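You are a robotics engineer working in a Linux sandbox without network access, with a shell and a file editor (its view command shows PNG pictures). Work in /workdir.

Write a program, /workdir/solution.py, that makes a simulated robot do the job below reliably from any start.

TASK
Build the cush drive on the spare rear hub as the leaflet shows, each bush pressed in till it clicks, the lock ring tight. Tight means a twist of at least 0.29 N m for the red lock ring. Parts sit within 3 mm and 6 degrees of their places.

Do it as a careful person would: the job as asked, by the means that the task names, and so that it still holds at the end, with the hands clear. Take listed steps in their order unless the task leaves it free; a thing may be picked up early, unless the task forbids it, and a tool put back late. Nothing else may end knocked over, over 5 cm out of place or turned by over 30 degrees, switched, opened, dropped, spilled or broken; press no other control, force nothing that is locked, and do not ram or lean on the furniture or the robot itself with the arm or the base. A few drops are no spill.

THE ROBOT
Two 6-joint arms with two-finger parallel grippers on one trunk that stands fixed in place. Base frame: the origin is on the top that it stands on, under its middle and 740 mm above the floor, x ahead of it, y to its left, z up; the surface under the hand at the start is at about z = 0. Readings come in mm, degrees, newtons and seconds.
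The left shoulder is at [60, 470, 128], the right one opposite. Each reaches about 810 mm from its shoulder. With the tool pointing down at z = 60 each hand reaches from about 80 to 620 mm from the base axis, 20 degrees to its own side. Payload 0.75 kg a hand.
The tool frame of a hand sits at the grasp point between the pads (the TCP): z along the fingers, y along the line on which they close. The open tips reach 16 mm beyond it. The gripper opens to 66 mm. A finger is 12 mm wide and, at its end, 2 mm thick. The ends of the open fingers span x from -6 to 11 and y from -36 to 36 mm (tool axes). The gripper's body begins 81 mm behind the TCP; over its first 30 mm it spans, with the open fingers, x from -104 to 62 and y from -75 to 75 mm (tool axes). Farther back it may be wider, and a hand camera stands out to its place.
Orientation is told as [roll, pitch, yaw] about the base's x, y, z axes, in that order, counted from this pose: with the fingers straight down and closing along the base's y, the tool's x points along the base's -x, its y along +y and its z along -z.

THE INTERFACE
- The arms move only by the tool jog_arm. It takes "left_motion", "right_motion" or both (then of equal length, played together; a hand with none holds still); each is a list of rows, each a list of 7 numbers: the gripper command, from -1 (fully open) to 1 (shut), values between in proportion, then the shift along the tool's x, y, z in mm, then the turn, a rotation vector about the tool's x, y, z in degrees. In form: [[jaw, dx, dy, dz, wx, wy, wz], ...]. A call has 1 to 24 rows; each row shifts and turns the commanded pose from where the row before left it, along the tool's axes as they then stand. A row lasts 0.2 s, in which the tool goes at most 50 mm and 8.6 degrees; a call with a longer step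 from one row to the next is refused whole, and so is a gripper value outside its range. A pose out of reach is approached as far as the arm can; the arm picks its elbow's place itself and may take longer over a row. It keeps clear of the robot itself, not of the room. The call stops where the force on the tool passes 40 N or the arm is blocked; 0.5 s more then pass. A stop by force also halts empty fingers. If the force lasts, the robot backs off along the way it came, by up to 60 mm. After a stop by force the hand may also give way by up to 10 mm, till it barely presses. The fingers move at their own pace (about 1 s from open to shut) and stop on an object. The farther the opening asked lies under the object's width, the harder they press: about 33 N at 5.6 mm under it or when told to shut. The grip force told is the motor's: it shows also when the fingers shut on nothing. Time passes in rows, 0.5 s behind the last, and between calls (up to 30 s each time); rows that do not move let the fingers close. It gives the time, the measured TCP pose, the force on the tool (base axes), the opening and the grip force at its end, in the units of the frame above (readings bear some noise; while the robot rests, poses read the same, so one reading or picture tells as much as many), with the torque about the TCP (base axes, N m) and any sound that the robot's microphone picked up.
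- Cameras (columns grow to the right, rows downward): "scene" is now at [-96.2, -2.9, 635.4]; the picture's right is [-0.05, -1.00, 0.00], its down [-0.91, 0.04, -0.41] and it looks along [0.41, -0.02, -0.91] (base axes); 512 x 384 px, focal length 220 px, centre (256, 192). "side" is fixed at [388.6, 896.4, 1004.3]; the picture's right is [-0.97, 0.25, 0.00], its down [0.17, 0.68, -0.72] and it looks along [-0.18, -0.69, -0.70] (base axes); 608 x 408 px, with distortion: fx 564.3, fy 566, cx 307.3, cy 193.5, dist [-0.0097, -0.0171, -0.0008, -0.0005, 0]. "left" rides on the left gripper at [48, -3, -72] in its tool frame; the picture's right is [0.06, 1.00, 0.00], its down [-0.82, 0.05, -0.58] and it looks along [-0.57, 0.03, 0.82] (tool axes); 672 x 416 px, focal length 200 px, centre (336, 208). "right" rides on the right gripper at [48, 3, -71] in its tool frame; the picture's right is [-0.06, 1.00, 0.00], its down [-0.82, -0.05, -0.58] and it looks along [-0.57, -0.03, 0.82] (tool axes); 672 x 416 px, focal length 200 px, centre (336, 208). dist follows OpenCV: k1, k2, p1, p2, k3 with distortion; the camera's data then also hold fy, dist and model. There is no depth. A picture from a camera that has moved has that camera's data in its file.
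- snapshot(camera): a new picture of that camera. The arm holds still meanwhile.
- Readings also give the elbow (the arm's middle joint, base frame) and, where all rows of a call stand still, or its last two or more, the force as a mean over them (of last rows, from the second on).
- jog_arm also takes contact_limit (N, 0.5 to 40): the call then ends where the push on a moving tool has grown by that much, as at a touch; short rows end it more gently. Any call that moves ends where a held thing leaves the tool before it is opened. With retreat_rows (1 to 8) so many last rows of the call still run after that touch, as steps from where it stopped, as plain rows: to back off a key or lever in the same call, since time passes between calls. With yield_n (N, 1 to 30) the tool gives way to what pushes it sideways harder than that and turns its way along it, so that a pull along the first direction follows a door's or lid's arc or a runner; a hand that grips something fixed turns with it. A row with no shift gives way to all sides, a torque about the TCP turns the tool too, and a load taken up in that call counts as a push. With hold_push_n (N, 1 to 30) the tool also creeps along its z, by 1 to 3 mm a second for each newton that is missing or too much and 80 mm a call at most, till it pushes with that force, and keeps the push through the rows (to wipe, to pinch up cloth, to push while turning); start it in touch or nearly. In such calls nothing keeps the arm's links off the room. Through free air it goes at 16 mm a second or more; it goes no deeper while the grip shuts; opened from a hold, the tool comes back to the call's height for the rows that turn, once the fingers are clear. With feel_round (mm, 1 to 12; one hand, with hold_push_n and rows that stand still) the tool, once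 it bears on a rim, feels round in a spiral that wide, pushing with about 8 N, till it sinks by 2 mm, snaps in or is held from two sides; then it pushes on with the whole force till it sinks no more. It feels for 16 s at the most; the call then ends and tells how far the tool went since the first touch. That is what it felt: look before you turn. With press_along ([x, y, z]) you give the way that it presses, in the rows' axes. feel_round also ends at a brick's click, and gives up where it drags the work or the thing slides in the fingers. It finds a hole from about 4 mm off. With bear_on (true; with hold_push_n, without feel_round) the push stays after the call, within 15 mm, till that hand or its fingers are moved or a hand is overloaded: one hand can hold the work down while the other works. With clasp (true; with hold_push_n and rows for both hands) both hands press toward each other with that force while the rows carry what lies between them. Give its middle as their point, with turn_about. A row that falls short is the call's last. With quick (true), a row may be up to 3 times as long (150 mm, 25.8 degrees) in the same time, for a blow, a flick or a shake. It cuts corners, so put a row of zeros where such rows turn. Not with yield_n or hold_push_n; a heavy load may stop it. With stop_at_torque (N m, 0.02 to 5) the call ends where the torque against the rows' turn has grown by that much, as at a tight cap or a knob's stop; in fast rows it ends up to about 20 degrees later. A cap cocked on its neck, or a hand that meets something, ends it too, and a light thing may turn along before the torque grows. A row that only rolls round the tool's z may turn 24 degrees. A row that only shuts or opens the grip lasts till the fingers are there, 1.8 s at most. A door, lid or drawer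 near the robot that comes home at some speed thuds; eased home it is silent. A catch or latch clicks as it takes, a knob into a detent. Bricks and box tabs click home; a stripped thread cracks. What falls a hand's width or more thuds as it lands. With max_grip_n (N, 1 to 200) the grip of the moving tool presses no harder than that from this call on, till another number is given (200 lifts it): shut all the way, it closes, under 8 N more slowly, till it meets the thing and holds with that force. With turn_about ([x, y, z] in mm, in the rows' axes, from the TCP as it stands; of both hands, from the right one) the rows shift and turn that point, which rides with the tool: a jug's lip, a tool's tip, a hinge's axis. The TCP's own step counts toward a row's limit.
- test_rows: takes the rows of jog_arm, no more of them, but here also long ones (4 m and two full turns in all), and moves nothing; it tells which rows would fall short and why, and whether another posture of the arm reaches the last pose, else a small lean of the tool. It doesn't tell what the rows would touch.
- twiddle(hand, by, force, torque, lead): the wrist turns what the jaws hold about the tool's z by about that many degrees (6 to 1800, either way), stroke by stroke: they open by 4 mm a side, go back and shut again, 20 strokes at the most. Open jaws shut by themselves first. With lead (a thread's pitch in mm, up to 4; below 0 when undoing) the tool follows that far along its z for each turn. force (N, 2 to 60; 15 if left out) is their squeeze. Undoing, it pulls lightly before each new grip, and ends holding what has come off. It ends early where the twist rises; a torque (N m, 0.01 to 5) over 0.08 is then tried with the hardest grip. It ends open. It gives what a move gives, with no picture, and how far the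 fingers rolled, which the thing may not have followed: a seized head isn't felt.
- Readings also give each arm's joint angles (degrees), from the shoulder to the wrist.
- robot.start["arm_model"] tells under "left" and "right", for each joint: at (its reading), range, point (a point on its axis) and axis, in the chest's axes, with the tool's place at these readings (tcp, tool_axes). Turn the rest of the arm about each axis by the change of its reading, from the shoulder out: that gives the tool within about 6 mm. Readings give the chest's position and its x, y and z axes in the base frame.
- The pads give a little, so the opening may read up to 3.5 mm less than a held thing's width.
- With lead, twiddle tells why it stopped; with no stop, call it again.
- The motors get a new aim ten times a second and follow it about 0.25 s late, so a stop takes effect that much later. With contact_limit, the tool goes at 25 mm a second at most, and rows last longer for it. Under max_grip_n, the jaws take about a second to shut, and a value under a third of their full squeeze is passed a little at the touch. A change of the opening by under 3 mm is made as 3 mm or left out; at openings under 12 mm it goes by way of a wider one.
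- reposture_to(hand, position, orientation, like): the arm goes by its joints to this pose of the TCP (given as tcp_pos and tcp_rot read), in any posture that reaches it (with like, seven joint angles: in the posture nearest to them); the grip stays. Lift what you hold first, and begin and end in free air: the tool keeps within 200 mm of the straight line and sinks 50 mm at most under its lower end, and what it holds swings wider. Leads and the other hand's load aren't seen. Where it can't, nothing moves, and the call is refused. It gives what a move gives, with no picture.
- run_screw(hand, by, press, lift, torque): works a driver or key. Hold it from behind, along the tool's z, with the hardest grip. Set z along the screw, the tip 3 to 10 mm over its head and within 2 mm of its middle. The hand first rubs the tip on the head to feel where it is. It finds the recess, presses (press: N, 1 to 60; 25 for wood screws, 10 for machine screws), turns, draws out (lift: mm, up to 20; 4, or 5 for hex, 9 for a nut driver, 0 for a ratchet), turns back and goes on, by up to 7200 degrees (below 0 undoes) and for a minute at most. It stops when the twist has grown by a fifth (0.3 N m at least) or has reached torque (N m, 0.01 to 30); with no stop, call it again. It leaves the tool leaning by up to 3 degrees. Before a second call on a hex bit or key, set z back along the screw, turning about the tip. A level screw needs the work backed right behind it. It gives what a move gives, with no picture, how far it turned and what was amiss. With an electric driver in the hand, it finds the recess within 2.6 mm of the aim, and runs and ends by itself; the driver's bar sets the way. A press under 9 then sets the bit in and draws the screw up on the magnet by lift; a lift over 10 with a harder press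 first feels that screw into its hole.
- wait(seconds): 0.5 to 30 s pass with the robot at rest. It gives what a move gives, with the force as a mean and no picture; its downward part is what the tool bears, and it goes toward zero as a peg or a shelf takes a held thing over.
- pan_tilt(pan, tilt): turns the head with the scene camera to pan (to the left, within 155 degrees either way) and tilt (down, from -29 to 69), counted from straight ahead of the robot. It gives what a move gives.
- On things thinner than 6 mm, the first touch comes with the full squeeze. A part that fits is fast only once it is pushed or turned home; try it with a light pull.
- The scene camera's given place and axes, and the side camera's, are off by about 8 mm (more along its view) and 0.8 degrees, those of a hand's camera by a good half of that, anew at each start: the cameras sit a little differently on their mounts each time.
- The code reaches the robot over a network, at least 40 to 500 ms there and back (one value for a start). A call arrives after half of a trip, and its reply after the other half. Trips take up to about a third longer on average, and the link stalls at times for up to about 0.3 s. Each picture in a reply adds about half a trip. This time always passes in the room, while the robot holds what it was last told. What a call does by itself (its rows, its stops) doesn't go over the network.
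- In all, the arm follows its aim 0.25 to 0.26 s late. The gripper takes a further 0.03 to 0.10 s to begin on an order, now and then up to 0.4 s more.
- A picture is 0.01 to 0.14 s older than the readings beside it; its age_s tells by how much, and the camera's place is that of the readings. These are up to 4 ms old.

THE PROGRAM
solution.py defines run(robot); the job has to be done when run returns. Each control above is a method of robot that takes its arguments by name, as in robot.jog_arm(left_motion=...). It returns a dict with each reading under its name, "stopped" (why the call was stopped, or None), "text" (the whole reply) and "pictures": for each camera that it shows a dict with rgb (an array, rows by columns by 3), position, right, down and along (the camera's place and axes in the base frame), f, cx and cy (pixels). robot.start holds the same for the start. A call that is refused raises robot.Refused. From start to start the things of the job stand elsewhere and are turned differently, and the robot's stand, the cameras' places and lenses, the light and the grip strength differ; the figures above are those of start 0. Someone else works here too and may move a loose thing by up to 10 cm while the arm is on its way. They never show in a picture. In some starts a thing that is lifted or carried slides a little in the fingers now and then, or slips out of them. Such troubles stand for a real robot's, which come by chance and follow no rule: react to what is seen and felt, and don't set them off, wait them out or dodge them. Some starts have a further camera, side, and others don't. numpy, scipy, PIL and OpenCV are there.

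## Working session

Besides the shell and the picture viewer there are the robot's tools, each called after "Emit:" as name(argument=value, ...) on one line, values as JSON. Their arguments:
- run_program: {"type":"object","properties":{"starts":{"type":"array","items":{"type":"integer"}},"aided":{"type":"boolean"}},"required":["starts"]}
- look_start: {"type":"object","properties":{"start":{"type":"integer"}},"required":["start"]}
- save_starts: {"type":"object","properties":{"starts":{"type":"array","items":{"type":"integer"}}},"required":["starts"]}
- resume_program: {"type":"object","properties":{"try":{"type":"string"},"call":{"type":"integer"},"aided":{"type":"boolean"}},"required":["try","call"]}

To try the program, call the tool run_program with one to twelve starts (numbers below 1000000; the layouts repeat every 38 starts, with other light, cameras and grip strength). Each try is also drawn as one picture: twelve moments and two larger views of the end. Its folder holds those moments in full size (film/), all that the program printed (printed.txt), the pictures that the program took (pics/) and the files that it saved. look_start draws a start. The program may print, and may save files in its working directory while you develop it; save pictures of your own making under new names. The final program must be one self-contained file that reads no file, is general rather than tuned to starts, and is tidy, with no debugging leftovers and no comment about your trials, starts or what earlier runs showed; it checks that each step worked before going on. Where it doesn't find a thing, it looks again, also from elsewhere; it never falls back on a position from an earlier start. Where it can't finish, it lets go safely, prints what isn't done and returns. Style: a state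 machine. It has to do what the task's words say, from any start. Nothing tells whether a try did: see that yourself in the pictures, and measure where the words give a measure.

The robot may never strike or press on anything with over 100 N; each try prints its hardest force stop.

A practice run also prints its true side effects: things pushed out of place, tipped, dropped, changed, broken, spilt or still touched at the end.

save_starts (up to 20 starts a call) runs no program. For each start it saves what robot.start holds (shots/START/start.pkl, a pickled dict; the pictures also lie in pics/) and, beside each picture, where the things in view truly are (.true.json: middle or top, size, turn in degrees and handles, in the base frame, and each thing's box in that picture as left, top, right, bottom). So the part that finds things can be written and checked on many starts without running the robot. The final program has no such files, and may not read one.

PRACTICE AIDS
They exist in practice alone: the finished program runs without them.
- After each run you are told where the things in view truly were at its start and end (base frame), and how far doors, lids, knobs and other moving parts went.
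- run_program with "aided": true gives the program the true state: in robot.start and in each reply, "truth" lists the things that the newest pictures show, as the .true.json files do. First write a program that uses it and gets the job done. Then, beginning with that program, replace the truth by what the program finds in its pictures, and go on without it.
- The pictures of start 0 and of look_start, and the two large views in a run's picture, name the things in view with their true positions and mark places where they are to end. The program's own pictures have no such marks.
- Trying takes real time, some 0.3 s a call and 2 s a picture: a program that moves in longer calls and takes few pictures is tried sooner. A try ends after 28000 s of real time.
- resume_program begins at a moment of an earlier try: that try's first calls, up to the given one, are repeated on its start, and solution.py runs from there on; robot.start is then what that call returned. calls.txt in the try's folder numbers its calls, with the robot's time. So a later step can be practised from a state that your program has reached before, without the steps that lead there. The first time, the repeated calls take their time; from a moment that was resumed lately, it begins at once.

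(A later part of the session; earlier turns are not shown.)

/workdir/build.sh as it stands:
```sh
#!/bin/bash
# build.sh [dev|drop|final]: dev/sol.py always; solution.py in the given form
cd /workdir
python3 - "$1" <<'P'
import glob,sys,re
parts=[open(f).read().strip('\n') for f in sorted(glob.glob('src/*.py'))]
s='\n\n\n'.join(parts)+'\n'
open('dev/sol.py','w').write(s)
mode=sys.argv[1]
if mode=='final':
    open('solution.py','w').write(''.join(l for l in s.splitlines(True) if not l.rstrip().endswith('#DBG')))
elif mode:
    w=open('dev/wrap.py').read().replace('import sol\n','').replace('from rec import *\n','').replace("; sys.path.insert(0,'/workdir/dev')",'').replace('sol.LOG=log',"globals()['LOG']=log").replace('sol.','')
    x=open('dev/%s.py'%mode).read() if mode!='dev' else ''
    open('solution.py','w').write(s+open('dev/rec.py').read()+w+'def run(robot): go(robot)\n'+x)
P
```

```bash
cd /workdir; ./ev 056; cat dev/t37.out
```

```text
28 snaps 5 press 2 lower 6 twist 0.2 0.46 0.55 z 103.53 turn 1096 search8@422 
31 snaps 6 press 4 lower 5 twist 0.3 0.55 z 103.52 turn 1091 pop[242] aside@[420] 
66 snaps 5 press 1 lower 5 twist 0.04 0.38 0.63 z 103.28 turn 1090 
67 snaps 5 press 2 lower 5 twist 0.29 0.56 z 102.8 turn 1096 
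68 snaps 5 press 1 lower 5 twist 0.33 0.44 0.52 z 102.38 turn 1122 SLID@161 SLID@166 
69 snaps 5 press 1 lower 5 twist 0.32 0.58 z 103.47 turn 1090 SLID@195 SLID@305 aside@[395] 
70 snaps 5 press 5 lower 5 twist 0.08 0.33 0.54 z 103.62 turn 1116 
71 snaps 5 press 1 lower 5 twist 0.33 0.35 0.52 z 103.46 turn 1113 SLID@262 
72 snaps 5 press 5 lower 5 twist 0.34 0.42 0.53 z 103.4 turn 1094 aside@[438] 
73 snaps 5 press 2 lower 5 twist 0.3 0.5 0.57 z 103.65 turn 1093 
74 snaps 5 press 4 lower 5 twist 0.41 0.49 0.71 z 103. turn 1109 SLID@205 SLID@221 SLID@275 SLID@299 take_b3@299 SLID@327 
75 snaps 5 press 1 lower 5 twist 0.08 0.26 0.65 z 102.89 turn 1091 
0 6.5:l0 6.9:l0 6.6:r0 13.5:l0 7.1:r0 7.1:l0 1.2:l0 10.8:r0 9.4:r10 11.2:r0 1s
1 6.3:l0 7.1:l0 14.9:l0 22.4:l18 21.9:r26 13.0:l10 4.9:r0 10.2:r0 3.1:r0 12.4:l10 1s
2 6.5:l0 6.9:l0 13.6:l0 20.1:l18 7.3:r0 8.1:r0 5.8:l10 10.8:r0 11.6:r0 11.3:r10 2s
3 6.6:l0 7.0:l0 11.5:l0 19.5:l18 6.8:r0 11.5:l0 5.9:l10 10.6:r0 15.3:r18 6.0:r0 1s
4 n11 err 9 [] [('black collar', array([583., 275.]))] 7.2:l0 7.3:l0 6.4:r0 19.6:r18 14.8:r10 15.6:l10 10.4:l18 10.1:r0 3.0:r0 7.6:r0 1s
5 n10 err 17 ['black collar'] [('black collar', array([ 315., -395.]))] 6.5:r0 6.6:l0 6.8:l0 7.1:r0 14.4:r10 13.6:l10 9.2:l10 10.1:r0 3.3:r0 5.9:r0 1s
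6 6.4:l0 6.9:l0 6.8:r0 7.5:r0 12.4:r0 8.5:l0 5.8:l10 10.9:r0 6.9:r0 6.9:r0 1s
7 6.3:l0 7.1:l0 8.1:l0 12.8:r10 19.8:l18 7.0:l0 1.9:l0 10.8:r0 8.4:r10 11.3:r10 1s
8 n9 err 17 ['orange bush'] [] 14.5:l18 7.1:l0 8.1:l0 9.5:l0 14.7:l10 7.0:l0 0.1:l0 11.1:r0 13.0:r18 20.7:r26 2s
9 6.8:l0 7.1:l0 8.3:l0 6.8:r0 14.2:r10 8.2:l0 5.4:l10 10.8:r0 4.7:r0 6.9:r0 1s
10 n11 err 15 ['black collar'] [('black collar', array([ 296., -384.])), ('black collar', array([534., 307.]))] 6.6:l0 6.7:l0 19.7:l18 20.2:l18 7.1:r0 12.9:r10 7.4:l10 aside2.0:l0 10.1:r0 8.6:l10 6.0:r0 2s
11 6.5:l0 7.3:l0 8.3:l0 6.8:r0 20.2:r18 7.0:l0 0.3:l0 10.8:r0 8.3:r10 6.0:l0 1s
12 n10 err 19 ['red lock ring'] [('red lock ring', array([ 236., -317.]))] 10.8:l0 7.0:l0 6.6:r0 8.5:l0 7.2:r0 7.1:l0 0.7:l0 10.8:r0 7.1:r0 10.6:r0 1s
13 6.6:l0 6.9:l0 8.3:l0 8.4:l0 13.8:r10 7.1:l0 0.1:l0 10.7:r0 8.4:r10 11.4:r10 1s
14 7.0:l0 7.1:r0 7.6:l0 7.2:r0 14.4:r10 7.9:r0 10.0:l18 9.7:r0 3.0:r0 5.9:r0 1s
15 6.5:l0 7.0:l0 8.2:l0 6.7:r0 8.7:l0 7.0:l0 0.1:l0 10.8:r0 8.8:r10 10.3:l0 1s
16 6.1:l0 7.3:l0 8.1:l0 9.5:l0 14.3:r10 6.9:l0 0.3:l0 10.9:r0 5.7:l0 15.4:r18 2s
17 9.8:l0 10.1:l0 14.1:r10 7.2:r0 8.8:r0 16.9:l18 11.5:l18 10.1:r0 3.2:r0 7.7:r0 1s
18 11.6:l10 12.2:l10 6.5:r0 15.5:r10 11.5:r0 18.0:l18 13.8:l26 9.9:r0 5.7:r0 6.5:r0 2s
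19 6.4:l0 7.7:l0 10.2:r0 19.4:l10 8.9:r0 11.2:l0 5.9:l10 10.6:r0 5.6:r0 6.4:r0 2s
20 6.2:l0 7.2:l0 8.1:l0 8.6:l0 13.6:l0 7.0:l0 0.3:l0 11.3:r0 4.8:l0 15.7:r18 1s
21 15.0:l18 6.8:l0 9.9:l0 8.9:l0 17.9:r10 7.3:l0 0.2:l0 10.7:r0 8.3:r10 11.4:r10 1s
22 6.5:l0 7.2:l0 8.5:l0 6.9:r0 16.4:r10 7.1:l0 1.8:l0 10.9:r0 4.8:r0 8.2:r0 1s
23 6.7:l0 6.8:l0 8.8:l0 9.7:l0 9.5:r0 7.6:l0 3.8:l0 aside1.2:r0 10.2:r0 4.3:r0 12.6:r10 3s
24 n9 err 17 ['orange bush'] [] 6.4:l0 7.0:l0 8.3:l0 6.9:r0 12.8:r0 8.3:l0 4.5:l0 10.9:r0 5.5:r0 24.0:r18 2s
25 6.7:l0 6.7:l0 9.3:l0 10.1:l0 6.8:r0 7.1:r0 4.2:l0 aside5.8:r10 10.2:r0 4.5:r0 6.0:r0 2s
26 n10 err 19 ['drive flange', 'orange bush', 'orange bush', 'orange bush', 'red lock ring'] [('red lock ring', array([493., 105.])), ('orange bush', array([358., 401.])), ('orange bush', array([411., 140.])), ('orange bush', array([247., 297.])), ('drive flange', array([362., 270.]))] 6.7:l0 6.9:l0 8.4:l0 8.4:l0 11.3:l0 10.8:l0 0.1:l0 11.1:r0 8.3:l0 6.1:l0 1s
27 6.7:l0 6.2:r0 6.7:l0 8.6:l0 12.7:r10 7.2:l0 2.1:l0 10.9:r0 9.3:r10 11.2:r10 1s
28 6.5:l0 6.7:r0 6.9:l0 22.2:l18 10.4:r0 15.0:l10 7.4:l10 10.5:r0 3.0:r0 6.2:r0 1s
29 6.3:l0 7.1:l0 18.0:l10 16.5:r18 8.3:r0 13.4:l10 8.5:l10 10.2:r0 4.5:r0 5.9:r0 1s
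30 n10 err 20 ['drive flange', 'orange bush', 'orange bush'] [('orange bush', array([264., 336.])), ('orange bush', array([247., 261.])), ('drive flange', array([427., 287.]))] 7.2:l0 6.7:l0 11.7:l0 7.0:r0 9.8:r0 9.2:l0 5.6:l10 aside8.3:r10 10.8:r0 3.0:r0 12.9:r10 3s
31 11.9:l10 11.9:l10 20.6:r26 17.6:r18 8.6:r0 17.2:l18 13.5:l18 aside5.3:r10 10.3:r0 3.1:r0 16.8:r18 3s
32 9.3:l0 9.4:l0 6.3:r0 10.1:r0 10.3:r0 13.8:r10 11.5:l18 10.8:r0 4.3:r0 5.9:r0 1s
33 6.4:l0 7.4:l0 8.2:l0 16.1:l10 18.9:r18 12.4:l0 3.8:l0 10.8:r0 7.4:r0 10.4:r0 1s
34 n11 err 9 ['blue spacer'] [('black collar', array([ 599., -431.])), ('black collar', array([563., 260.]))] 12.0:l10 6.3:r0 12.8:r10 9.3:r0 12.9:l10 18.5:r18 14.5:l26 9.8:r0 3.4:r0 21.1:l26 2s
35 6.6:l0 6.8:l0 8.7:l0 14.8:l10 15.9:r10 7.4:l0 3.1:l0 10.3:r0 4.6:r0 6.0:r0 1s
36 6.4:l0 7.0:l0 9.5:l0 17.5:l18 16.8:r18 7.7:r0 5.5:l10 10.8:r0 4.4:r0 6.0:r0 1s
37 n11 err 17 ['sprocket', 'black collar'] [('sprocket', array([ 341., -306.])), ('black collar', array([  74., -283.])), ('black collar', array([606., 202.]))] 12.1:l10 7.3:r0 7.1:r0 8.8:r0 12.9:l10 16.9:r18 14.1:l26 9.9:r0 9.6:r10 5.9:r0 2s
```

```bash
cd /workdir; cat ev; cat lg; cat gz; for s in 28 31 66 67 68 69 70 71 72 73 74 75; do echo "-- $s"; ./lg 056_start$s | grep -E "^cal|aside" | cut -c1-110; done
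```

```text
#!/usr/bin/env python3
import re,sys,glob
for f in sorted(glob.glob('/workdir/runs/%s*/log.txt'%sys.argv[1]),key=lambda f:(len(f),f)):
    T=open(f).read();L=T.split('\n');o=[]
    for l in L:
        m=re.match(r'\[(\d+)\] (?:== )?(search|examine|take_back|recover|back_off|INJECT|SLID|find_hub)( \d+)?',l)
        if m and m.group(1)!='0': o.append('%s%s@%s'%(m.group(2)[:6],(m.group(3) or '').strip(),m.group(1)))
        if ' aside ' in l: o.append('aside@'+l.split()[0])
        if 'left the tool' in l: o.append('LEFT'+l.split()[0])
        m=re.search(r'heard: ([^|]*)',l)
        if m and m.group(1).strip()!='snap': o.append(m.group(1).strip()+l.split()[0])
    tw=re.findall(r'\] twist .*\] (\S+) \S+',T);rz=re.findall(r'\] ring \[.*?(\S+) *\]',T)
    print(f.split('/')[3][9:],'snaps',len(re.findall('heard:[^|\n]*snap',T)),'press',len(re.findall(r'mv [^\n]*\n(?:[^\n]*>>[^\n]*\n)?[^\n]*thumb',T)),'lower',T.count('== lower'),'twist',*tw[-3:],'z',*rz,'turn',sum(map(int,re.findall(r'stroke (\d+)',T))),*o,'CRASH'*('Traceback' in T))
#!/bin/bash
cat /workdir/runs/$1/log.txt | sed 's/  */ /g; s/\[ /[/g; s/ \]/]/g'
#!/usr/bin/env python3
import re,glob,sys,collections,numpy as np
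S=collections.defaultdict(list)
for f in glob.glob('/workdir/runs/%s*/log.txt'%sys.argv[1]):
    for l in open(f):
        m=re.search(r'\] plan ([a-z ]+?) \[',l)
        if m: k=m.group(1)
        m=re.search(r'grip w \S+ \[(.*?)\]',l)
        if m: S[k].append(float(m.group(1).split()[2]))
for k,v in S.items(): print(k,len(v),'%.1f+-%.1f'%(np.mean(v),np.std(v)),sorted(v)[:2],sorted(v)[-2:])
-- 28
-- 31
[420] plan red lock ring [446.54 -25.19 0.] aside cost 5.3 ('right', 10)
-- 66
-- 67
-- 68
-- 69
[395] plan red lock ring [449.31 -27.26 0.] aside cost 5.3 ('right', 10)
-- 70
-- 71
-- 72
[438] plan black collar [162.44 -65.01 0.] aside cost 5.6 ('left', 10)
-- 73
-- 74
-- 75
```

```bash
cd /workdir; for s in 28 31 66 67 68 69 70 71 72 73 74 75; do echo -n "$s: "; ./lg 056_start$s | grep -E "\] cal " | awk '{printf "%s %s %.1f | ", $3,$4,$5}'; echo; done; ./gz 056; ./build.sh final; grep -nE "LOG|DBG|open\(|pickle|print" solution.py; awk 'length>120' solution.py | wc -l; python3 -c "import solution"; python3 -m pyflakes solution.py 2>&1 | head; wc -l solution.py; cp solution.py dev/final_057.py
```

```text
28: left 6 1.7 | right 6 1.7 | 
31: left 6 2.1 | right 6 2.3 | 
66: left 6 1.7 | right 6 1.7 | 
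67: left 6 1.9 | right 6 1.9 | 
68: left 6 1.7 | right 6 1.7 | 
69: left 6 1.2 | right 6 1.2 | 
70: left 6 1.4 | right 6 2.2 | 
71: left 6 1.5 | right 6 1.6 | 
72: left 6 1.2 | right 6 1.6 | 
73: left 6 1.6 | right 6 1.6 | 
74: left 6 2.6 | right 6 2.6 | 
75: left 6 2.2 | right 6 3.8 | 
orange bush 66 -1.3+-1.6 [-6.39, -6.17] [1.63, 4.26]
blue spacer 12 -1.1+-1.2 [-3.27, -2.82] [0.2, 0.31]
drive flange 12 -0.8+-0.7 [-2.4, -1.55] [-0.17, 0.25]
sprocket 13 1.0+-1.3 [-1.4, -1.08] [2.37, 2.9]
red lock ring 14 -0.6+-0.7 [-2.39, -1.43] [0.31, 0.47]
black collar 14 -1.3+-1.1 [-4.43, -2.49] [-0.27, 0.35]
1880:            print("Not done: %d of the bushes did not click home." % unclicked)
1882:            print("The cush drive is built.")
1887:        print("Stopped: %s. Not done: %s." % (trouble, ", ".join(left)))
0
python3.13: No module named pyflakes
1899 solution.py
```

View /workdir/runs/056_start31/film.png

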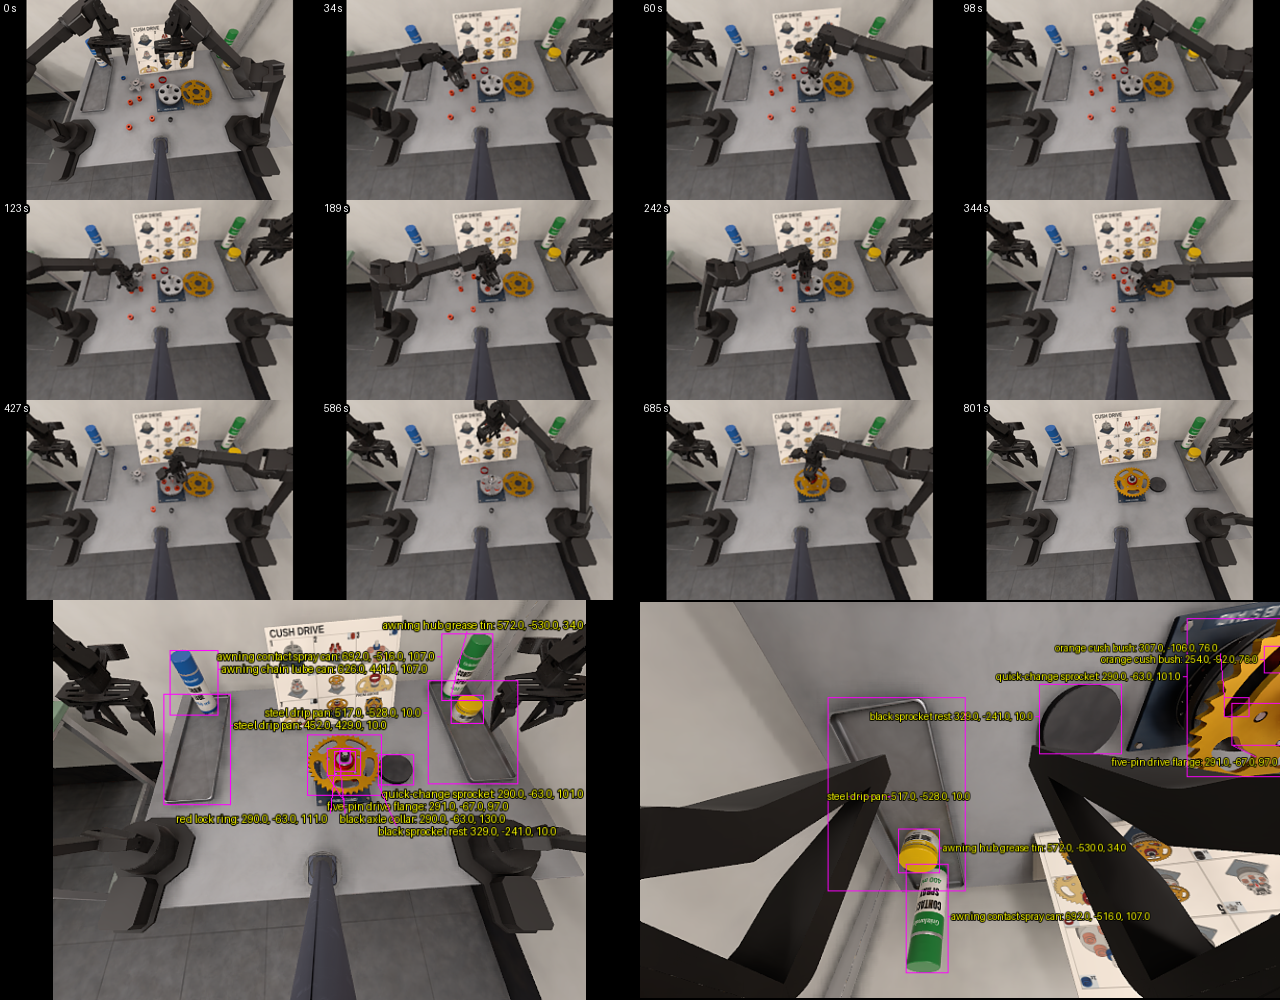

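```bash
cd /workdir; cat src/b_vision.py src/b_x_parts.py
```

```text
# ---------------------------------------------------------------- pictures

class View:
    """A picture with its camera's pose. What lies in `hidden` pixels or below `floor` counts as not seen."""

    def __init__(self, picture, frame=None):
        self.rgb = np.ascontiguousarray(picture["rgb"][..., :3])
        self.focal = picture["f"]
        self.centre = np.array([picture["cx"], picture["cy"]]) - 0.5
        self.frame = self.told_frame(picture) if frame is None else frame
        self.hidden, self.floor = np.zeros(self.rgb.shape[:2], bool), -math.inf
        self.colour = without_cast(cv2.GaussianBlur(self.rgb.astype(np.float32), (0, 0), 0.7))
        self.grey = self.colour.mean(axis=2)

    @staticmethod
    def told_frame(picture):
        axes = np.array([picture["right"], picture["down"], picture["along"]], float).T
        return pose(picture["position"], Rotation.from_matrix(axes).as_matrix())

    @property
    def eye(self):
        return self.frame[:3, 3]

    def project(self, points):
        local = (np.asarray(points, float) - self.eye) @ self.frame[:3, :3]
        return local[..., :2] / np.maximum(local[..., 2:], 1e-3) * self.focal + self.centre

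    def hide(self, points):
        """Marks what lies behind a polygon as not seen."""
        corners = np.clip(np.rint(self.project(points)), -9000, 9000).astype(np.int32)
        self.hidden = self.hidden | (cv2.fillPoly(np.zeros(self.hidden.shape, np.uint8), [corners], 1) > 0)

    def hide_solid(self, points):
        """Marks what lies behind the convex hull of some points as not seen."""
        points = points[(points - self.eye) @ self.frame[:3, 2] > 5]
        if len(points) > 2:
            self.hide(points[cv2.convexHull(self.project(points).astype(np.float32), returnPoints=False).ravel()])

    def shows(self, pixels, border=2):
        rows, columns = self.hidden.shape
        inside = ((pixels[..., 0] >= border) & (pixels[..., 0] < columns - 1 - border)
                  & (pixels[..., 1] >= border) & (pixels[..., 1] < rows - 1 - border))
        return inside & ~nearest(self.hidden, pixels)

    def from_above(self, image, low, high, height, step):
        """The image laid onto a level plane; rows run along x and columns along y."""
        x, y = np.meshgrid(np.arange(low[0], high[0], step), np.arange(low[1], high[1], step), indexing="ij")
        return sample(image, self.project(np.stack([x, y, np.full(x.shape, float(height))], -1)))


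def without_cast(colour):
    """The picture with its greyish things made grey."""
    some = colour[::6, ::6].reshape(-1, 3)
    low, high = some.min(axis=1), some.max(axis=1)
    greys = some[(low > 0.65 * high) & (high > 45) & (high < 245)]
    return colour / np.median(greys / greys.mean(axis=1, keepdims=True), axis=0) if len(greys) > 100 else colour


def nearest(image, pixels):
    columns = np.clip(np.rint(pixels[..., 0]), 0, image.shape[1] - 1).astype(int)
    rows = np.clip(np.rint(pixels[..., 1]), 0, image.shape[0] - 1).astype(int)
    return image[rows, columns]


def sample(image, pixels):
    grid = np.clip(pixels, -1e4, 1e4).astype(np.float32)
    flat = grid.reshape(grid.shape[0], -1, 2)
    values = cv2.remap(image, flat, None, cv2.INTER_LINEAR, borderMode=cv2.BORDER_REPLICATE)
    return values.reshape(pixels.shape[:-1] + image.shape[2:])


class Edges:
    """Points on a model's edges, each with the edge's direction and the way across it.

    `rise` is +1 where the image should brighten across the edge, -1 where it should darken
    and 0 where it may do either. `layer` picks the image in which the edge is sought.
    """

    def __init__(self, points, along, across, rise, layer=0):
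        self.points = np.asarray(points, float).reshape(-1, 3)
        count = len(self.points)
        self.along = np.broadcast_to(along, (count, 3)).astype(float)
        self.across = np.broadcast_to(across, (count, 3)).astype(float)
        self.rise = np.broadcast_to(rise, count).astype(float)
        self.layer = np.broadcast_to(layer, count).astype(int)

    def fields(self):
        return self.points, self.along, self.across, self.rise, self.layer

    def __add__(self, other):
        return Edges(*[np.concatenate(pair) for pair in zip(self.fields(), other.fields())])

    def __getitem__(self, keep):
        return Edges(*[field[keep] for field in self.fields()])

    def __len__(self):
        return len(self.points)


def arc(centre, radius, count, rise, layer=0, start=0.0, span=360.0):
    angles = np.radians(start + (np.arange(count) + 0.5) * span / count)
    outward = np.stack([np.cos(angles), np.sin(angles), 0 * angles], 1)
    return Edges(np.asarray(centre, float) + radius * outward, np.cross(UP, outward), outward, rise, layer)


def rims(centre, radius, heights, count=16):
    """Points on circles round an upright axis, one circle for each height."""
    return np.array([arc((*centre[:2], height), radius, count, 0).points for height in heights])


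def stroke(start, end, across, count, rise, layer=0):
    start, end = np.asarray(start, float), np.asarray(end, float)
    shares = (np.arange(count)[:, None] + 0.5) / count
    return Edges(start + shares * (end - start), (end - start) / np.linalg.norm(end - start), across, rise, layer)


def joined(pieces):
    return Edges(*[np.concatenate(field) for field in zip(*[piece.fields() for piece in pieces])])


def edge_pixels(view, frame, edges):
    """Where the edge points fall in the picture, with the unit directions along and across."""
    pixels = view.project(apply(frame, edges.points))
    along = view.project(apply(frame, edges.points + 0.05 * edges.along)) - pixels
    along /= np.maximum(np.linalg.norm(along, axis=1, keepdims=True), 1e-9)
    across = np.stack([along[:, 1], -along[:, 0]], 1)
    outward = view.project(apply(frame, edges.points + 0.05 * edges.across)) - pixels
    return pixels, along, across * np.where((outward * across).sum(1) < 0, -1, 1)[:, None]


def seek_edges(layers, edges, pixels, along, across, reach):
    """Offset and contrast of the strongest fitting edge within `reach` pixels of each point."""
    steps = np.arange(-reach - 1, reach + 1.01, 0.25)
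    lines = pixels[:, None, None] + steps[:, None, None] * across[:, None, None] \
        + np.array([-0.8, 0, 0.8])[:, None] * along[:, None, None]
    profiles = np.zeros((len(edges), len(steps)))
    for index in np.unique(edges.layer):
        mine = edges.layer == index
        profiles[mine] = sample(layers[index], lines[mine]).mean(axis=2)
    slopes = profiles[:, 6:] - profiles[:, :-6]
    slopes = np.where(edges.rise[:, None] == 0, np.abs(slopes), slopes * edges.rise[:, None])
    places = steps[3:-3]
    best = (slopes * (1 - 0.35 * (places / (reach + 0.5)) ** 2)).argmax(axis=1)
    rows = np.arange(len(best))
    for _ in range(3):
        best = np.clip(best, 1, len(places) - 2)
        best = best + np.stack([slopes[rows, best + k] for k in (-1, 0, 1)]).argmax(axis=0) - 1
    at_end = (best == 0) | (best == len(places) - 1)
    best = np.clip(best, 1, len(places) - 2)
    before, peak, after = (slopes[rows, best + k] for k in (-1, 0, 1))
    fine = np.clip(0.5 * (before - after) / np.minimum(before - 2 * peak + after, -1e-9), -1, 1)
    return places[best] + 0.25 * fine, np.where(at_end, 0, peak)


class Fit:
    """A fitted pose, the share of its visible edge points that match, and its information matrix."""

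    def __init__(self, frame, share, count, information):
        self.frame, self.share, self.count, self.information = frame, share, count, information


def fit_model(view, layers, outline, frame, spread, reaches, contrast=6.0):
    """Pulls a model's edges onto those of the picture.

    `outline` gives the edges seen from an eye in the model's frame. `spread` tells by how many
    mm and degrees, in the model's axes, the pose may stray from `frame`.
    """
    start, stiffness = frame, 1 / np.asarray(spread, float) ** 2
    share, count, information = 0.0, 0, np.zeros((6, 6))
    for reach in reaches:
        edges = outline(apply(inverse(frame), view.eye))
        points = apply(frame, edges.points)
        edges = edges[view.shows(view.project(points)) & (points[:, 2] > view.floor)]
        if len(edges) < 8:
            return Fit(frame, 0.0, 0, information)
        pixels, along, across = edge_pixels(view, frame, edges)
        offsets, strength = seek_edges(layers, edges, pixels, along, across, reach)
        slopes = np.stack([((view.project(apply(frame @ small_pose(0.01 * unit), edges.points)) - pixels)
                            * across).sum(1) / 0.01 for unit in np.eye(6)], 1)
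        trust = np.clip(strength / contrast - 0.6, 0, 1)
        away = inverse(start) @ frame
        away = np.concatenate([away[:3, 3], rotvec(away)])
        step = np.zeros(6)
        for scale in np.geomspace(reach, max(0.35, reach / 8), 6):
            weights = trust / (1 + ((offsets - slopes @ step) / scale) ** 2) ** 2 / 0.5 ** 2
            information = slopes.T @ (slopes * weights[:, None])
            step = np.linalg.solve(information + np.diag(stiffness), slopes.T @ (weights * offsets) - stiffness * away)
        frame = frame @ small_pose(step)
        count = int(((np.abs(offsets - slopes @ step) < 0.7) & (strength > contrast)).sum())
        share = count / len(edges)
    return Fit(frame, share, count, information)


def slide_model(view, layers, outline, frames, shifts, gap=2.0, cap=25.0):
    """The best of some poses, each tried at many shifts, by the contrast across the model's edges."""
    best_score, best_frame = -np.inf, frames[0]
    for frame in frames:
        edges = outline(apply(inverse(frame), view.eye))
        edges = edges[::max(1, len(edges) // 110)]
        across = edge_pixels(view, frame, edges)[2] * gap
        pixels = view.project(apply(frame, edges.points)[None] + shifts[:, None])
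        steps = np.zeros(pixels.shape[:2])
        for index in np.unique(edges.layer):
            mine = edges.layer == index
            steps[:, mine] = (nearest(layers[index], pixels[:, mine] + across[mine])
                              - nearest(layers[index], pixels[:, mine] - across[mine]))
        steps = np.where(edges.rise == 0, np.abs(steps), steps * edges.rise)
        scores = (np.clip(steps, -cap, cap) * view.shows(pixels)).mean(axis=1)
        if scores.max() > best_score:
            best_score, best_frame = scores.max(), shifted(frame, shifts[scores.argmax()])
    return best_frame, best_score


def grid(reach, step, heights=(0,)):
    line = np.arange(-reach, reach + step / 2, step)
    return np.stack(np.meshgrid(line, line, heights), -1).reshape(-1, 3).astype(float)


# ---------------------------------------------------------------- the hub

HUB_TOP = 77.0
HUB_RADIUS = 68.0
PITCH_RADIUS = 46.0
POCKET_RADIUS = 15.1
AXLE_RADIUS = 8.5
AXLE_TOP = 142.5
HUB_MATCH = 0.6
LEAFLET_HALF_WIDTH = 210.0
LEAFLET_SLOPE = 0.3


def five_places(radius=PITCH_RADIUS, height=0.0, turn=0.0):
    return np.array([radius * toward(72 * k + turn) + UP * height for k in range(5)])


HUB_EDGES = joined([arc((0, 0, 0), HUB_RADIUS, 100, -1)] + [arc(p, POCKET_RADIUS, 30, 1) for p in five_places()])


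def spot_hub(view):
    """The hub's face in a wide view, and how well it matches."""
    step, half, low = 2.0, 76, np.array([50.0, -350.0])
    level = view.from_above(view.grey, low, (600, 350), HUB_TOP, step)
    x, y = np.meshgrid(*[np.arange(-half, half + 1, step)] * 2, indexing="ij")
    mask = (np.hypot(x, y) < HUB_RADIUS + 6).astype(np.float32)
    best = (-1.0, None)
    for turn in range(-36, 36, 4):
        face = np.hypot(x, y) < HUB_RADIUS
        for pocket in five_places(turn=turn):
            face &= np.hypot(x - pocket[0], y - pocket[1]) > POCKET_RADIUS
        pattern = cv2.GaussianBlur(face.astype(np.float32), (0, 0), 1)
        scores = np.nan_to_num(cv2.matchTemplate(level, pattern, cv2.TM_CCOEFF_NORMED, mask=mask), posinf=0, neginf=0)
        if scores.max() > best[0]:
            place = low + half + step * np.array(np.unravel_index(scores.argmax(), scores.shape))
            best = (float(scores.max()), pose([*place, HUB_TOP], rot_z(turn)))
    return best[1], best[0]


def fit_hub(view, guess, doubt):
    """The empty hub's pose in a hand picture, from a guess that may be `doubt` mm off."""
    layers, outline = [view.grey], lambda eye: HUB_EDGES
    if doubt > 4:
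        turns = [guess @ spin(turn) for turn in (-8, -4, 0, 4, 8)]
        guess = slide_model(view, layers, outline, turns, grid(doubt, 3, (-16, -8, 0, 8, 16)), gap=3)[0]
    return fit_model(view, layers, outline, guess, [30, 30, 30, 10, 10, 10], (7, 5, 4, 3, 2, 2), contrast=8)


def aim_at_hub(view, hub):
    """Turns a wide view's camera so that the hub, if it shows empty, lies where it is known to be."""
    seen, match = spot_hub(view)
    if match < HUB_MATCH or flat_distance(seen[:3, 3], hub[:3, 3]) > 40:
        return np.eye(3)
    rays = [(frame[:3, 3] - view.eye) @ view.frame[:3, :3] for frame in (seen, hub)]
    return rot(np.degrees(np.cross(*rays) / np.linalg.norm(rays[0]) / np.linalg.norm(rays[1])))


def spot_leaflet(view, hub):
    """The middle of the foot of the leaflet's bright face; its x axis points into the leaflet."""
    half, up = LEAFLET_HALF_WIDTH, np.array([LEAFLET_SLOPE, 0, 1]) * 60
    foot = joined([stroke((0, -half, 0), (0, half, 0), (1, 0, 0), 70, 1)]
                  + [stroke((0, y, 0), up + (0, y, 0), (0, -y / half, 0), 8, 1) for y in (-half, half)])
    frames = [at_height(hub, 0) @ spin(turn) for turn in range(-12, 13, 2)]
    shifts = np.array([(x, y, 0.0) for x in range(160, 320, 3) for y in range(-180, 181, 6)])
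    return slide_model(view, [view.grey], lambda eye: foot, frames, shifts, gap=1.5, cap=50)[0]
# ---------------------------------------------------------------- the parts
# A part's frame lies in the middle of its underside, z up. Edges point out of the material.

FINGER_TIP = 16.0
PAD_MIDDLE = 2.0
FALLEN = 42.0


def silhouette(edges, eye, bottom, top):
    """The outline of a prism: its lower edge where the wall faces the eye, else its upper one."""
    facing = ((eye - edges.points) * edges.across).sum(axis=1) > 0
    points = np.column_stack([edges.points[:, :2], np.where(facing, bottom, top)])
    return Edges(points, *edges.fields()[1:])


def hole(centre, radius, count, start=0.0, span=360.0):
    edges = arc(centre, radius, count, -1, 0, start, span)
    edges.across = -edges.across
    return edges


def carried(frame, edges):
    turn = frame[:3, :3].T
    return Edges(apply(frame, edges.points), edges.along @ turn, edges.across @ turn, edges.rise, edges.layer)


def fivefold(edges):
    return joined([carried(spin(72 * k), edges) for k in range(5)])


def sight_radius(points, eye, height):
    """How far from the axis the lines of sight to some points pass a given height."""
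    crossing = eye + (points - eye) * ((height - eye[2]) / (points[:, 2:] - eye[2]))
    return np.hypot(crossing[:, 0], crossing[:, 1])


class Kind:
    """A kind of part: how it looks, how it is held and how it goes on.

    `core` holds points within its material and `halo` points just beside it. `hover`, `catches`
    and `seat` are heights of its underside: over the hub, where it may be held up, and at home.
    """

    period = hues = None
    opening = release = 48.0
    force, squash, foot, chamfer, least_score, contrast = 20.0, 1.0, 0.0, 0.0, 0.6, 6.0
    hover, catches = AXLE_TOP + 9, (AXLE_TOP,)
    held_spread, leans = (2, 0.7, 0.3, 0.7, 3, 1e-3), (0, 12, 24)

    def __init__(self, name, radius, height, tint, **handling):
        self.name, self.radius, self.height, self.tint = name, radius, height, np.float32(tint)
        self.steps = [(radius + 0.5, height)]
        vars(self).update(handling)

    def layers(self, view):
        return [view.colour @ self.tint]

    def lifted_outline(self, eye):
        return self.outline(eye)

    def same_frames(self, frame):
        """The frames that fit a part which lies at `frame` equally well."""
        return [frame]

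    def span(self, grip):
        """How far apart the part keeps the fingers."""
        return self.height if abs(grip[2, 1]) > 0.7 else self.width

    def grip(self, yaw, tilt):
        """The tool's pose in the part's frame when the fingertips hold its upper edge."""
        tips = self.height - self.depth + 6 * abs(math.sin(math.radians(tilt)))
        return hand_pose(UP * (tips + 3), yaw, tilt) @ pose([-PAD_MIDDLE, 0, 3 - FINGER_TIP])

    def grips(self, frame):
        """Yields sets of grips on a part that lies at `frame`, each with its cost, the cheapest first."""
        for tilt in (0, 10, -10, 18, -18, 26, -26):
            yield 0.5 * abs(tilt), [self.grip(yaw, tilt) for yaw in range(0, 360, 15)]
        for tilt in range(0, 37, 4):
            yield 30 + 0.5 * tilt, [self.grip(yaw, way * tilt) for yaw in range(0, 360, 5) for way in (-1, 1)]


class Tube(Kind):
    leans = (0, 22, 45, 68, 90)

    def __init__(self, name, radius, height, tint, bore, **handling):
        super().__init__(name, radius, height, tint, **handling)
        self.bore, self.width = bore, 2 * radius
        self.core = np.concatenate(rims((0, 0), (radius + bore) / 2, (0.4 * height, height - 1), 12))
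        self.halo = rims((0, 0), radius + 7, (0, height), 12)

    def outline(self, eye):
        return self.outer_outline(eye) + self.inner_outline(eye)

    def outer_outline(self, eye):
        pieces = []
        for height, radius, way in ((0, self.radius, -1), (self.height, self.radius - self.chamfer, 1)):
            rim = arc((0, 0, height), radius, 48, -1)
            wall_shows = ((eye - rim.points) * rim.across).sum(axis=1) > 0
            rim.across += way * UP
            pieces.append(rim[wall_shows != ((eye[2] - height) * way > 0)])
        half = math.degrees(math.acos(min(1.0, self.radius / max(math.hypot(eye[0], eye[1]), 1e-6))))
        if half > 25:
            for outward in (toward(heading(eye) + half), toward(heading(eye) - half)):
                foot = outward * self.radius
                pieces.append(stroke(foot, foot + UP * self.height, outward, int(self.height / 5), -1))
        return joined(pieces)

    def inner_outline(self, eye):
        edges = silhouette(hole((0, 0, 0), self.bore, 32), eye, 0, self.height)
        widest = np.maximum(*[sight_radius(edges.points, eye, height) for height in (0, self.height)])
        return edges[widest < self.bore + 0.01]

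    def same_frames(self, frame):
        return [frame, frame @ pose(UP * self.height, rot_y(180))][:1 if lean(frame) < FALLEN else 2]

    def grips(self, frame):
        """A lying tube is taken at a slant, to be stood up; failing that from above, to be laid somewhere freer."""
        if lean(frame) < FALLEN:
            yield from super().grips(frame)
            return
        pads = pose([-PAD_MIDDLE, 0, 4 - FINGER_TIP])
        for cost, tilt in enumerate((35, 45, 55, 62, 70)):
            yield 4.0 * cost, [hand_pose(UP * self.height * share, yaw, way * tilt) @ pads
                               for share in (0.5, 0.7) for yaw in (0, 180) for way in (-1, 1)]
        yield 40.0, [hand_pose(UP * self.height / 2, yaw, 90) @ spin(turn) @ pads
                     for yaw in (0, 15, -15, 165, 180, 195) for turn in (0, 90, 180, 270)]


class Bush(Tube):
    def inner_outline(self, eye):
        """The edges of the steel sleeve in its upper end."""
        end = UP * (self.height + 0.45)
        edges = hole(end, self.bore, 24) + arc(end, 8.0, 16, -1)
        return edges[:None if eye[2] - end[2] > 0.35 * math.hypot(*eye[:2]) else 0]


class Collar(Tube):
    def outline(self, eye):
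        """While it stands, its bore is darker than its end."""
        return self.outer_outline(eye) + arc((0, 0, self.height), self.bore, 14, -1, 0, heading(eye) + 110, 140)

    def lifted_outline(self, eye):
        return super().outline(eye)


class Flange(Kind):
    period = 72
    PLATE_TOP, BOSS_EDGE, BOSS_RADIUS = 24.5, 45.5, 22.1
    STAR = fivefold(joined([arc((PITCH_RADIUS, 0, 0), 13.6, 14, -1, 0, -80, 160), arc((0, 0, 0), 34, 3, -1, 0, 29, 14),
                            stroke((31, 16, 0), (46, 13.6, 0), (0.15, 1, 0), 5, -1),
                            stroke((31, -16, 0), (46, -13.6, 0), (0.15, -1, 0), 5, -1)]))
    width, held_spread = 2 * BOSS_RADIUS, (2, 1, 0.5, 2, 3, 2)
    core, halo = rims((0, 0), 4, [BOSS_EDGE], 6)[0], rims((0, 0), 15, [BOSS_EDGE], 12)

    def outline(self, eye):
        star = silhouette(self.STAR, eye, self.PLATE_TOP, self.PLATE_TOP)
        star = star[sight_radius(star.points, eye, self.BOSS_EDGE) > self.BOSS_RADIUS + 1]
        return star + arc((0, 0, self.BOSS_EDGE), self.BOSS_RADIUS, 30, 0) + hole((0, 0, self.BOSS_EDGE), 8.8, 16)


class Sprocket(Kind):
    period = 72
    SLOT_RADIUS, SLOT_HALF_WIDTH, SLOT_HALF_ANGLE = 73.9, 12.3, 16.8
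    HOLES = hole((0, 0, 0), 22.5, 40) + fivefold(hole((PITCH_RADIUS, 0, 0), 5.1, 12))
    SLOTS = fivefold(joined([
        arc((0, 0, 0), SLOT_RADIUS - SLOT_HALF_WIDTH, 10, -1, 0, 36 - SLOT_HALF_ANGLE, 2 * SLOT_HALF_ANGLE),
        hole((0, 0, 0), SLOT_RADIUS + SLOT_HALF_WIDTH, 12, 36 - SLOT_HALF_ANGLE, 2 * SLOT_HALF_ANGLE),
        hole(SLOT_RADIUS * toward(36 + SLOT_HALF_ANGLE), SLOT_HALF_WIDTH, 10, 36 + SLOT_HALF_ANGLE, 180),
        hole(SLOT_RADIUS * toward(36 - SLOT_HALF_ANGLE), SLOT_HALF_WIDTH, 10, 216 - SLOT_HALF_ANGLE, 180)]))
    width, held_spread = 29.0, (3, 3, 3, 6, 6, 3)
    core = np.concatenate([rims((0, 0), 94, [6], 24)[0], rims((0, 0), 32, [6], 8)[0]])
    halo = np.concatenate([rims((0, 0), 112, [6], 24), rims((0, 0), 12, [6], 8)], axis=1)

    def outline(self, eye):
        holes = silhouette(self.HOLES, eye, 0, self.height - 0.4)
        return holes[holes.points[:, 2] > 0] + silhouette(self.SLOTS, eye, 0.4, self.height - 0.4)

    def grips(self, frame):
        for cost, depth in ((0.0, self.depth), (20.0, self.height - 0.2)):
            spoke = hand_pose([self.SLOT_RADIUS, 0, self.height - depth], 0) @ pose([-PAD_MIDDLE, 0, -FINGER_TIP])
            yield cost, [spin(turn) @ spoke for turn in range(0, 360, 72)]


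GREY = np.full(3, 1 / 3)
BUSH = Bush("orange bush", 14.6, 27.0, (1, 0, -1), 9.85, hues=(4, 24), depth=9.0, force=200.0, opening=46.0,
            release=38.0, squash=0.88, chamfer=0.27, contrast=12.0, hover=104.0, seat=62.0)
SPACER = Tube("blue spacer", 15.6, 11.0, (-1, 0, 1), 9.3, hues=(195, 235), depth=8.0, release=37.0, seat=HUB_TOP)
FLANGE = Flange("drive flange", 59.6, 47.0, GREY, darkness=(0.95, 0.7), least_score=0.45, depth=13.0, force=200.0,
                opening=62.0, release=56.0, catches=(127.0, 89.0), seat=72.5, steps=[(60, 31), (23, 47)])
SPROCKET = Sprocket("sprocket", 104.0, 6.0, (0.5, 0.5, -1), hues=(34, 56), foot=20.0, depth=12.0, force=200.0,
                    opening=40.0, release=34.0, catches=(119.5, 103.5), seat=97.5)
RING = Tube("red lock ring", 28.6, 14.0, (1, -1, 0), 22.8, hues=(-14, 5), depth=10.0, opening=66.0, release=66.0,
            catches=(119.5,), seat=108.5)
COLLAR = Collar("black collar", 13.3, 20.0, -GREY, 9.2, darkness=(0.72, 0.5), least_score=0.72, depth=10.0,
                opening=44.0, release=38.0, seat=119.5)
BUSH_END = Bush("end of a seated bush", BUSH.radius, BUSH.seat + BUSH.height - HUB_TOP, BUSH.tint, BUSH.bore,
                chamfer=BUSH.chamfer)


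def fit_part(view, kind, guess, spread, reaches=(5, 3, 2, 2)):
    spread = [*spread[:5], spread[5] if kind.period else 1e-3]
    return fit_model(view, kind.layers(view), kind.outline, guess, spread, reaches, kind.contrast)


def at_rest(kind, frame):
    """A fitted frame, put upright if it nearly is; that of a leaning tube gets a level y axis."""
    if lean(frame) < 4.5:
        return upright(frame)
    return frame if kind.period else pose(frame[:3, 3], rot_z(heading(frame[:, 2])) @ rot_y(lean(frame)))


def find_near(view, kind, guess, doubt):
    """A part that lies as guessed, but up to `doubt` mm to the side."""
    frames = [guess @ spin(turn) for turn in (range(-36, 36, 4) if kind.period else [0])]
    guess = slide_model(view, kind.layers(view), kind.outline, frames, grid(doubt, 2))[0]
    fit = fit_part(view, kind, guess, [6, 6, 6, 5, 5, 5] if lean(guess) > 1 else [10, 10, 1.5, 0.4, 0.4, 5])
    fit.frame = at_rest(kind, fit.frame)
    return fit


def find_tumbled(view, kind, guess):
    """A part that may lie in any way, somewhere near a guess."""
    middle = apply(guess, UP * kind.height / 2)
    layers, sight = kind.layers(view), (middle - view.eye) / np.linalg.norm(middle - view.eye)
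    shifts = np.concatenate([grid(27, 3) + depth * sight for depth in (-14, 0, 14)])
    frames = [pose(middle, rot_z(way) @ rot_y(angle) @ rot_z(turn)) @ pose(-UP * kind.height / 2)
              for angle in kind.leans for way in range(0, 360, max(15, 60 - angle) if angle else 360)
              for turn in range(0, kind.period or 1, 8)]
    ranked = sorted((slide_model(view, layers, kind.outline, [frame], shifts, 2.5) for frame in frames),
                    key=lambda match: -match[1])
    guesses = [guess, raised(guess, 10)] + [frame for frame, _ in ranked[:14]]
    fits = [fit_part(view, kind, frame, [12, 12, 12, 15, 15, 8], (6, 4, 3, 2, 2)) for frame in guesses]
    fit = max(fits, key=lambda fit: fit.count * fit.share)
    fit.frame = at_rest(kind, fit.frame)
    return fit


def fit_held(view, kind, hold, spread, squash):
    """A part between the fingers. Its frame is given in the tool's; `spread` counts at the pads."""
    pads = pose([PAD_MIDDLE, 0, FINGER_TIP - 4], (hold @ spin(heading(hold[1]) - 90))[:3, :3])
    in_pads = inverse(pads) @ hold
    squeezed = np.diag([1, squash, 1, 1]) @ in_pads

    def outline(eye):
        return carried(squeezed, kind.lifted_outline(apply(np.linalg.inv(squeezed), eye)))

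    fit = fit_model(view, kind.layers(view), outline, view.tool @ pads, spread, (8, 5, 3, 2, 2), kind.contrast)
    fit.frame = inverse(view.tool) @ fit.frame @ in_pads
    return fit


def find_held(view, kind, hold):
    """A held part that may have slid or swung between the pads."""
    pads, spread = pose([PAD_MIDDLE, 0, FINGER_TIP - 4]), np.maximum(kind.held_spread, (4, 0, 3, 0, 8, 0))
    guesses = [pads @ small_pose([0, 0, slide, 0, swing, 0]) @ inverse(pads) @ hold
               for slide in (0, 4) for swing in (0, -10, 10, -20, 20, -30, 30)]
    fits = [fit_held(view, kind, guess, spread, squash) for guess in guesses for squash in {kind.squash, 1.0}]
    return max(fits, key=lambda fit: fit.count)
```

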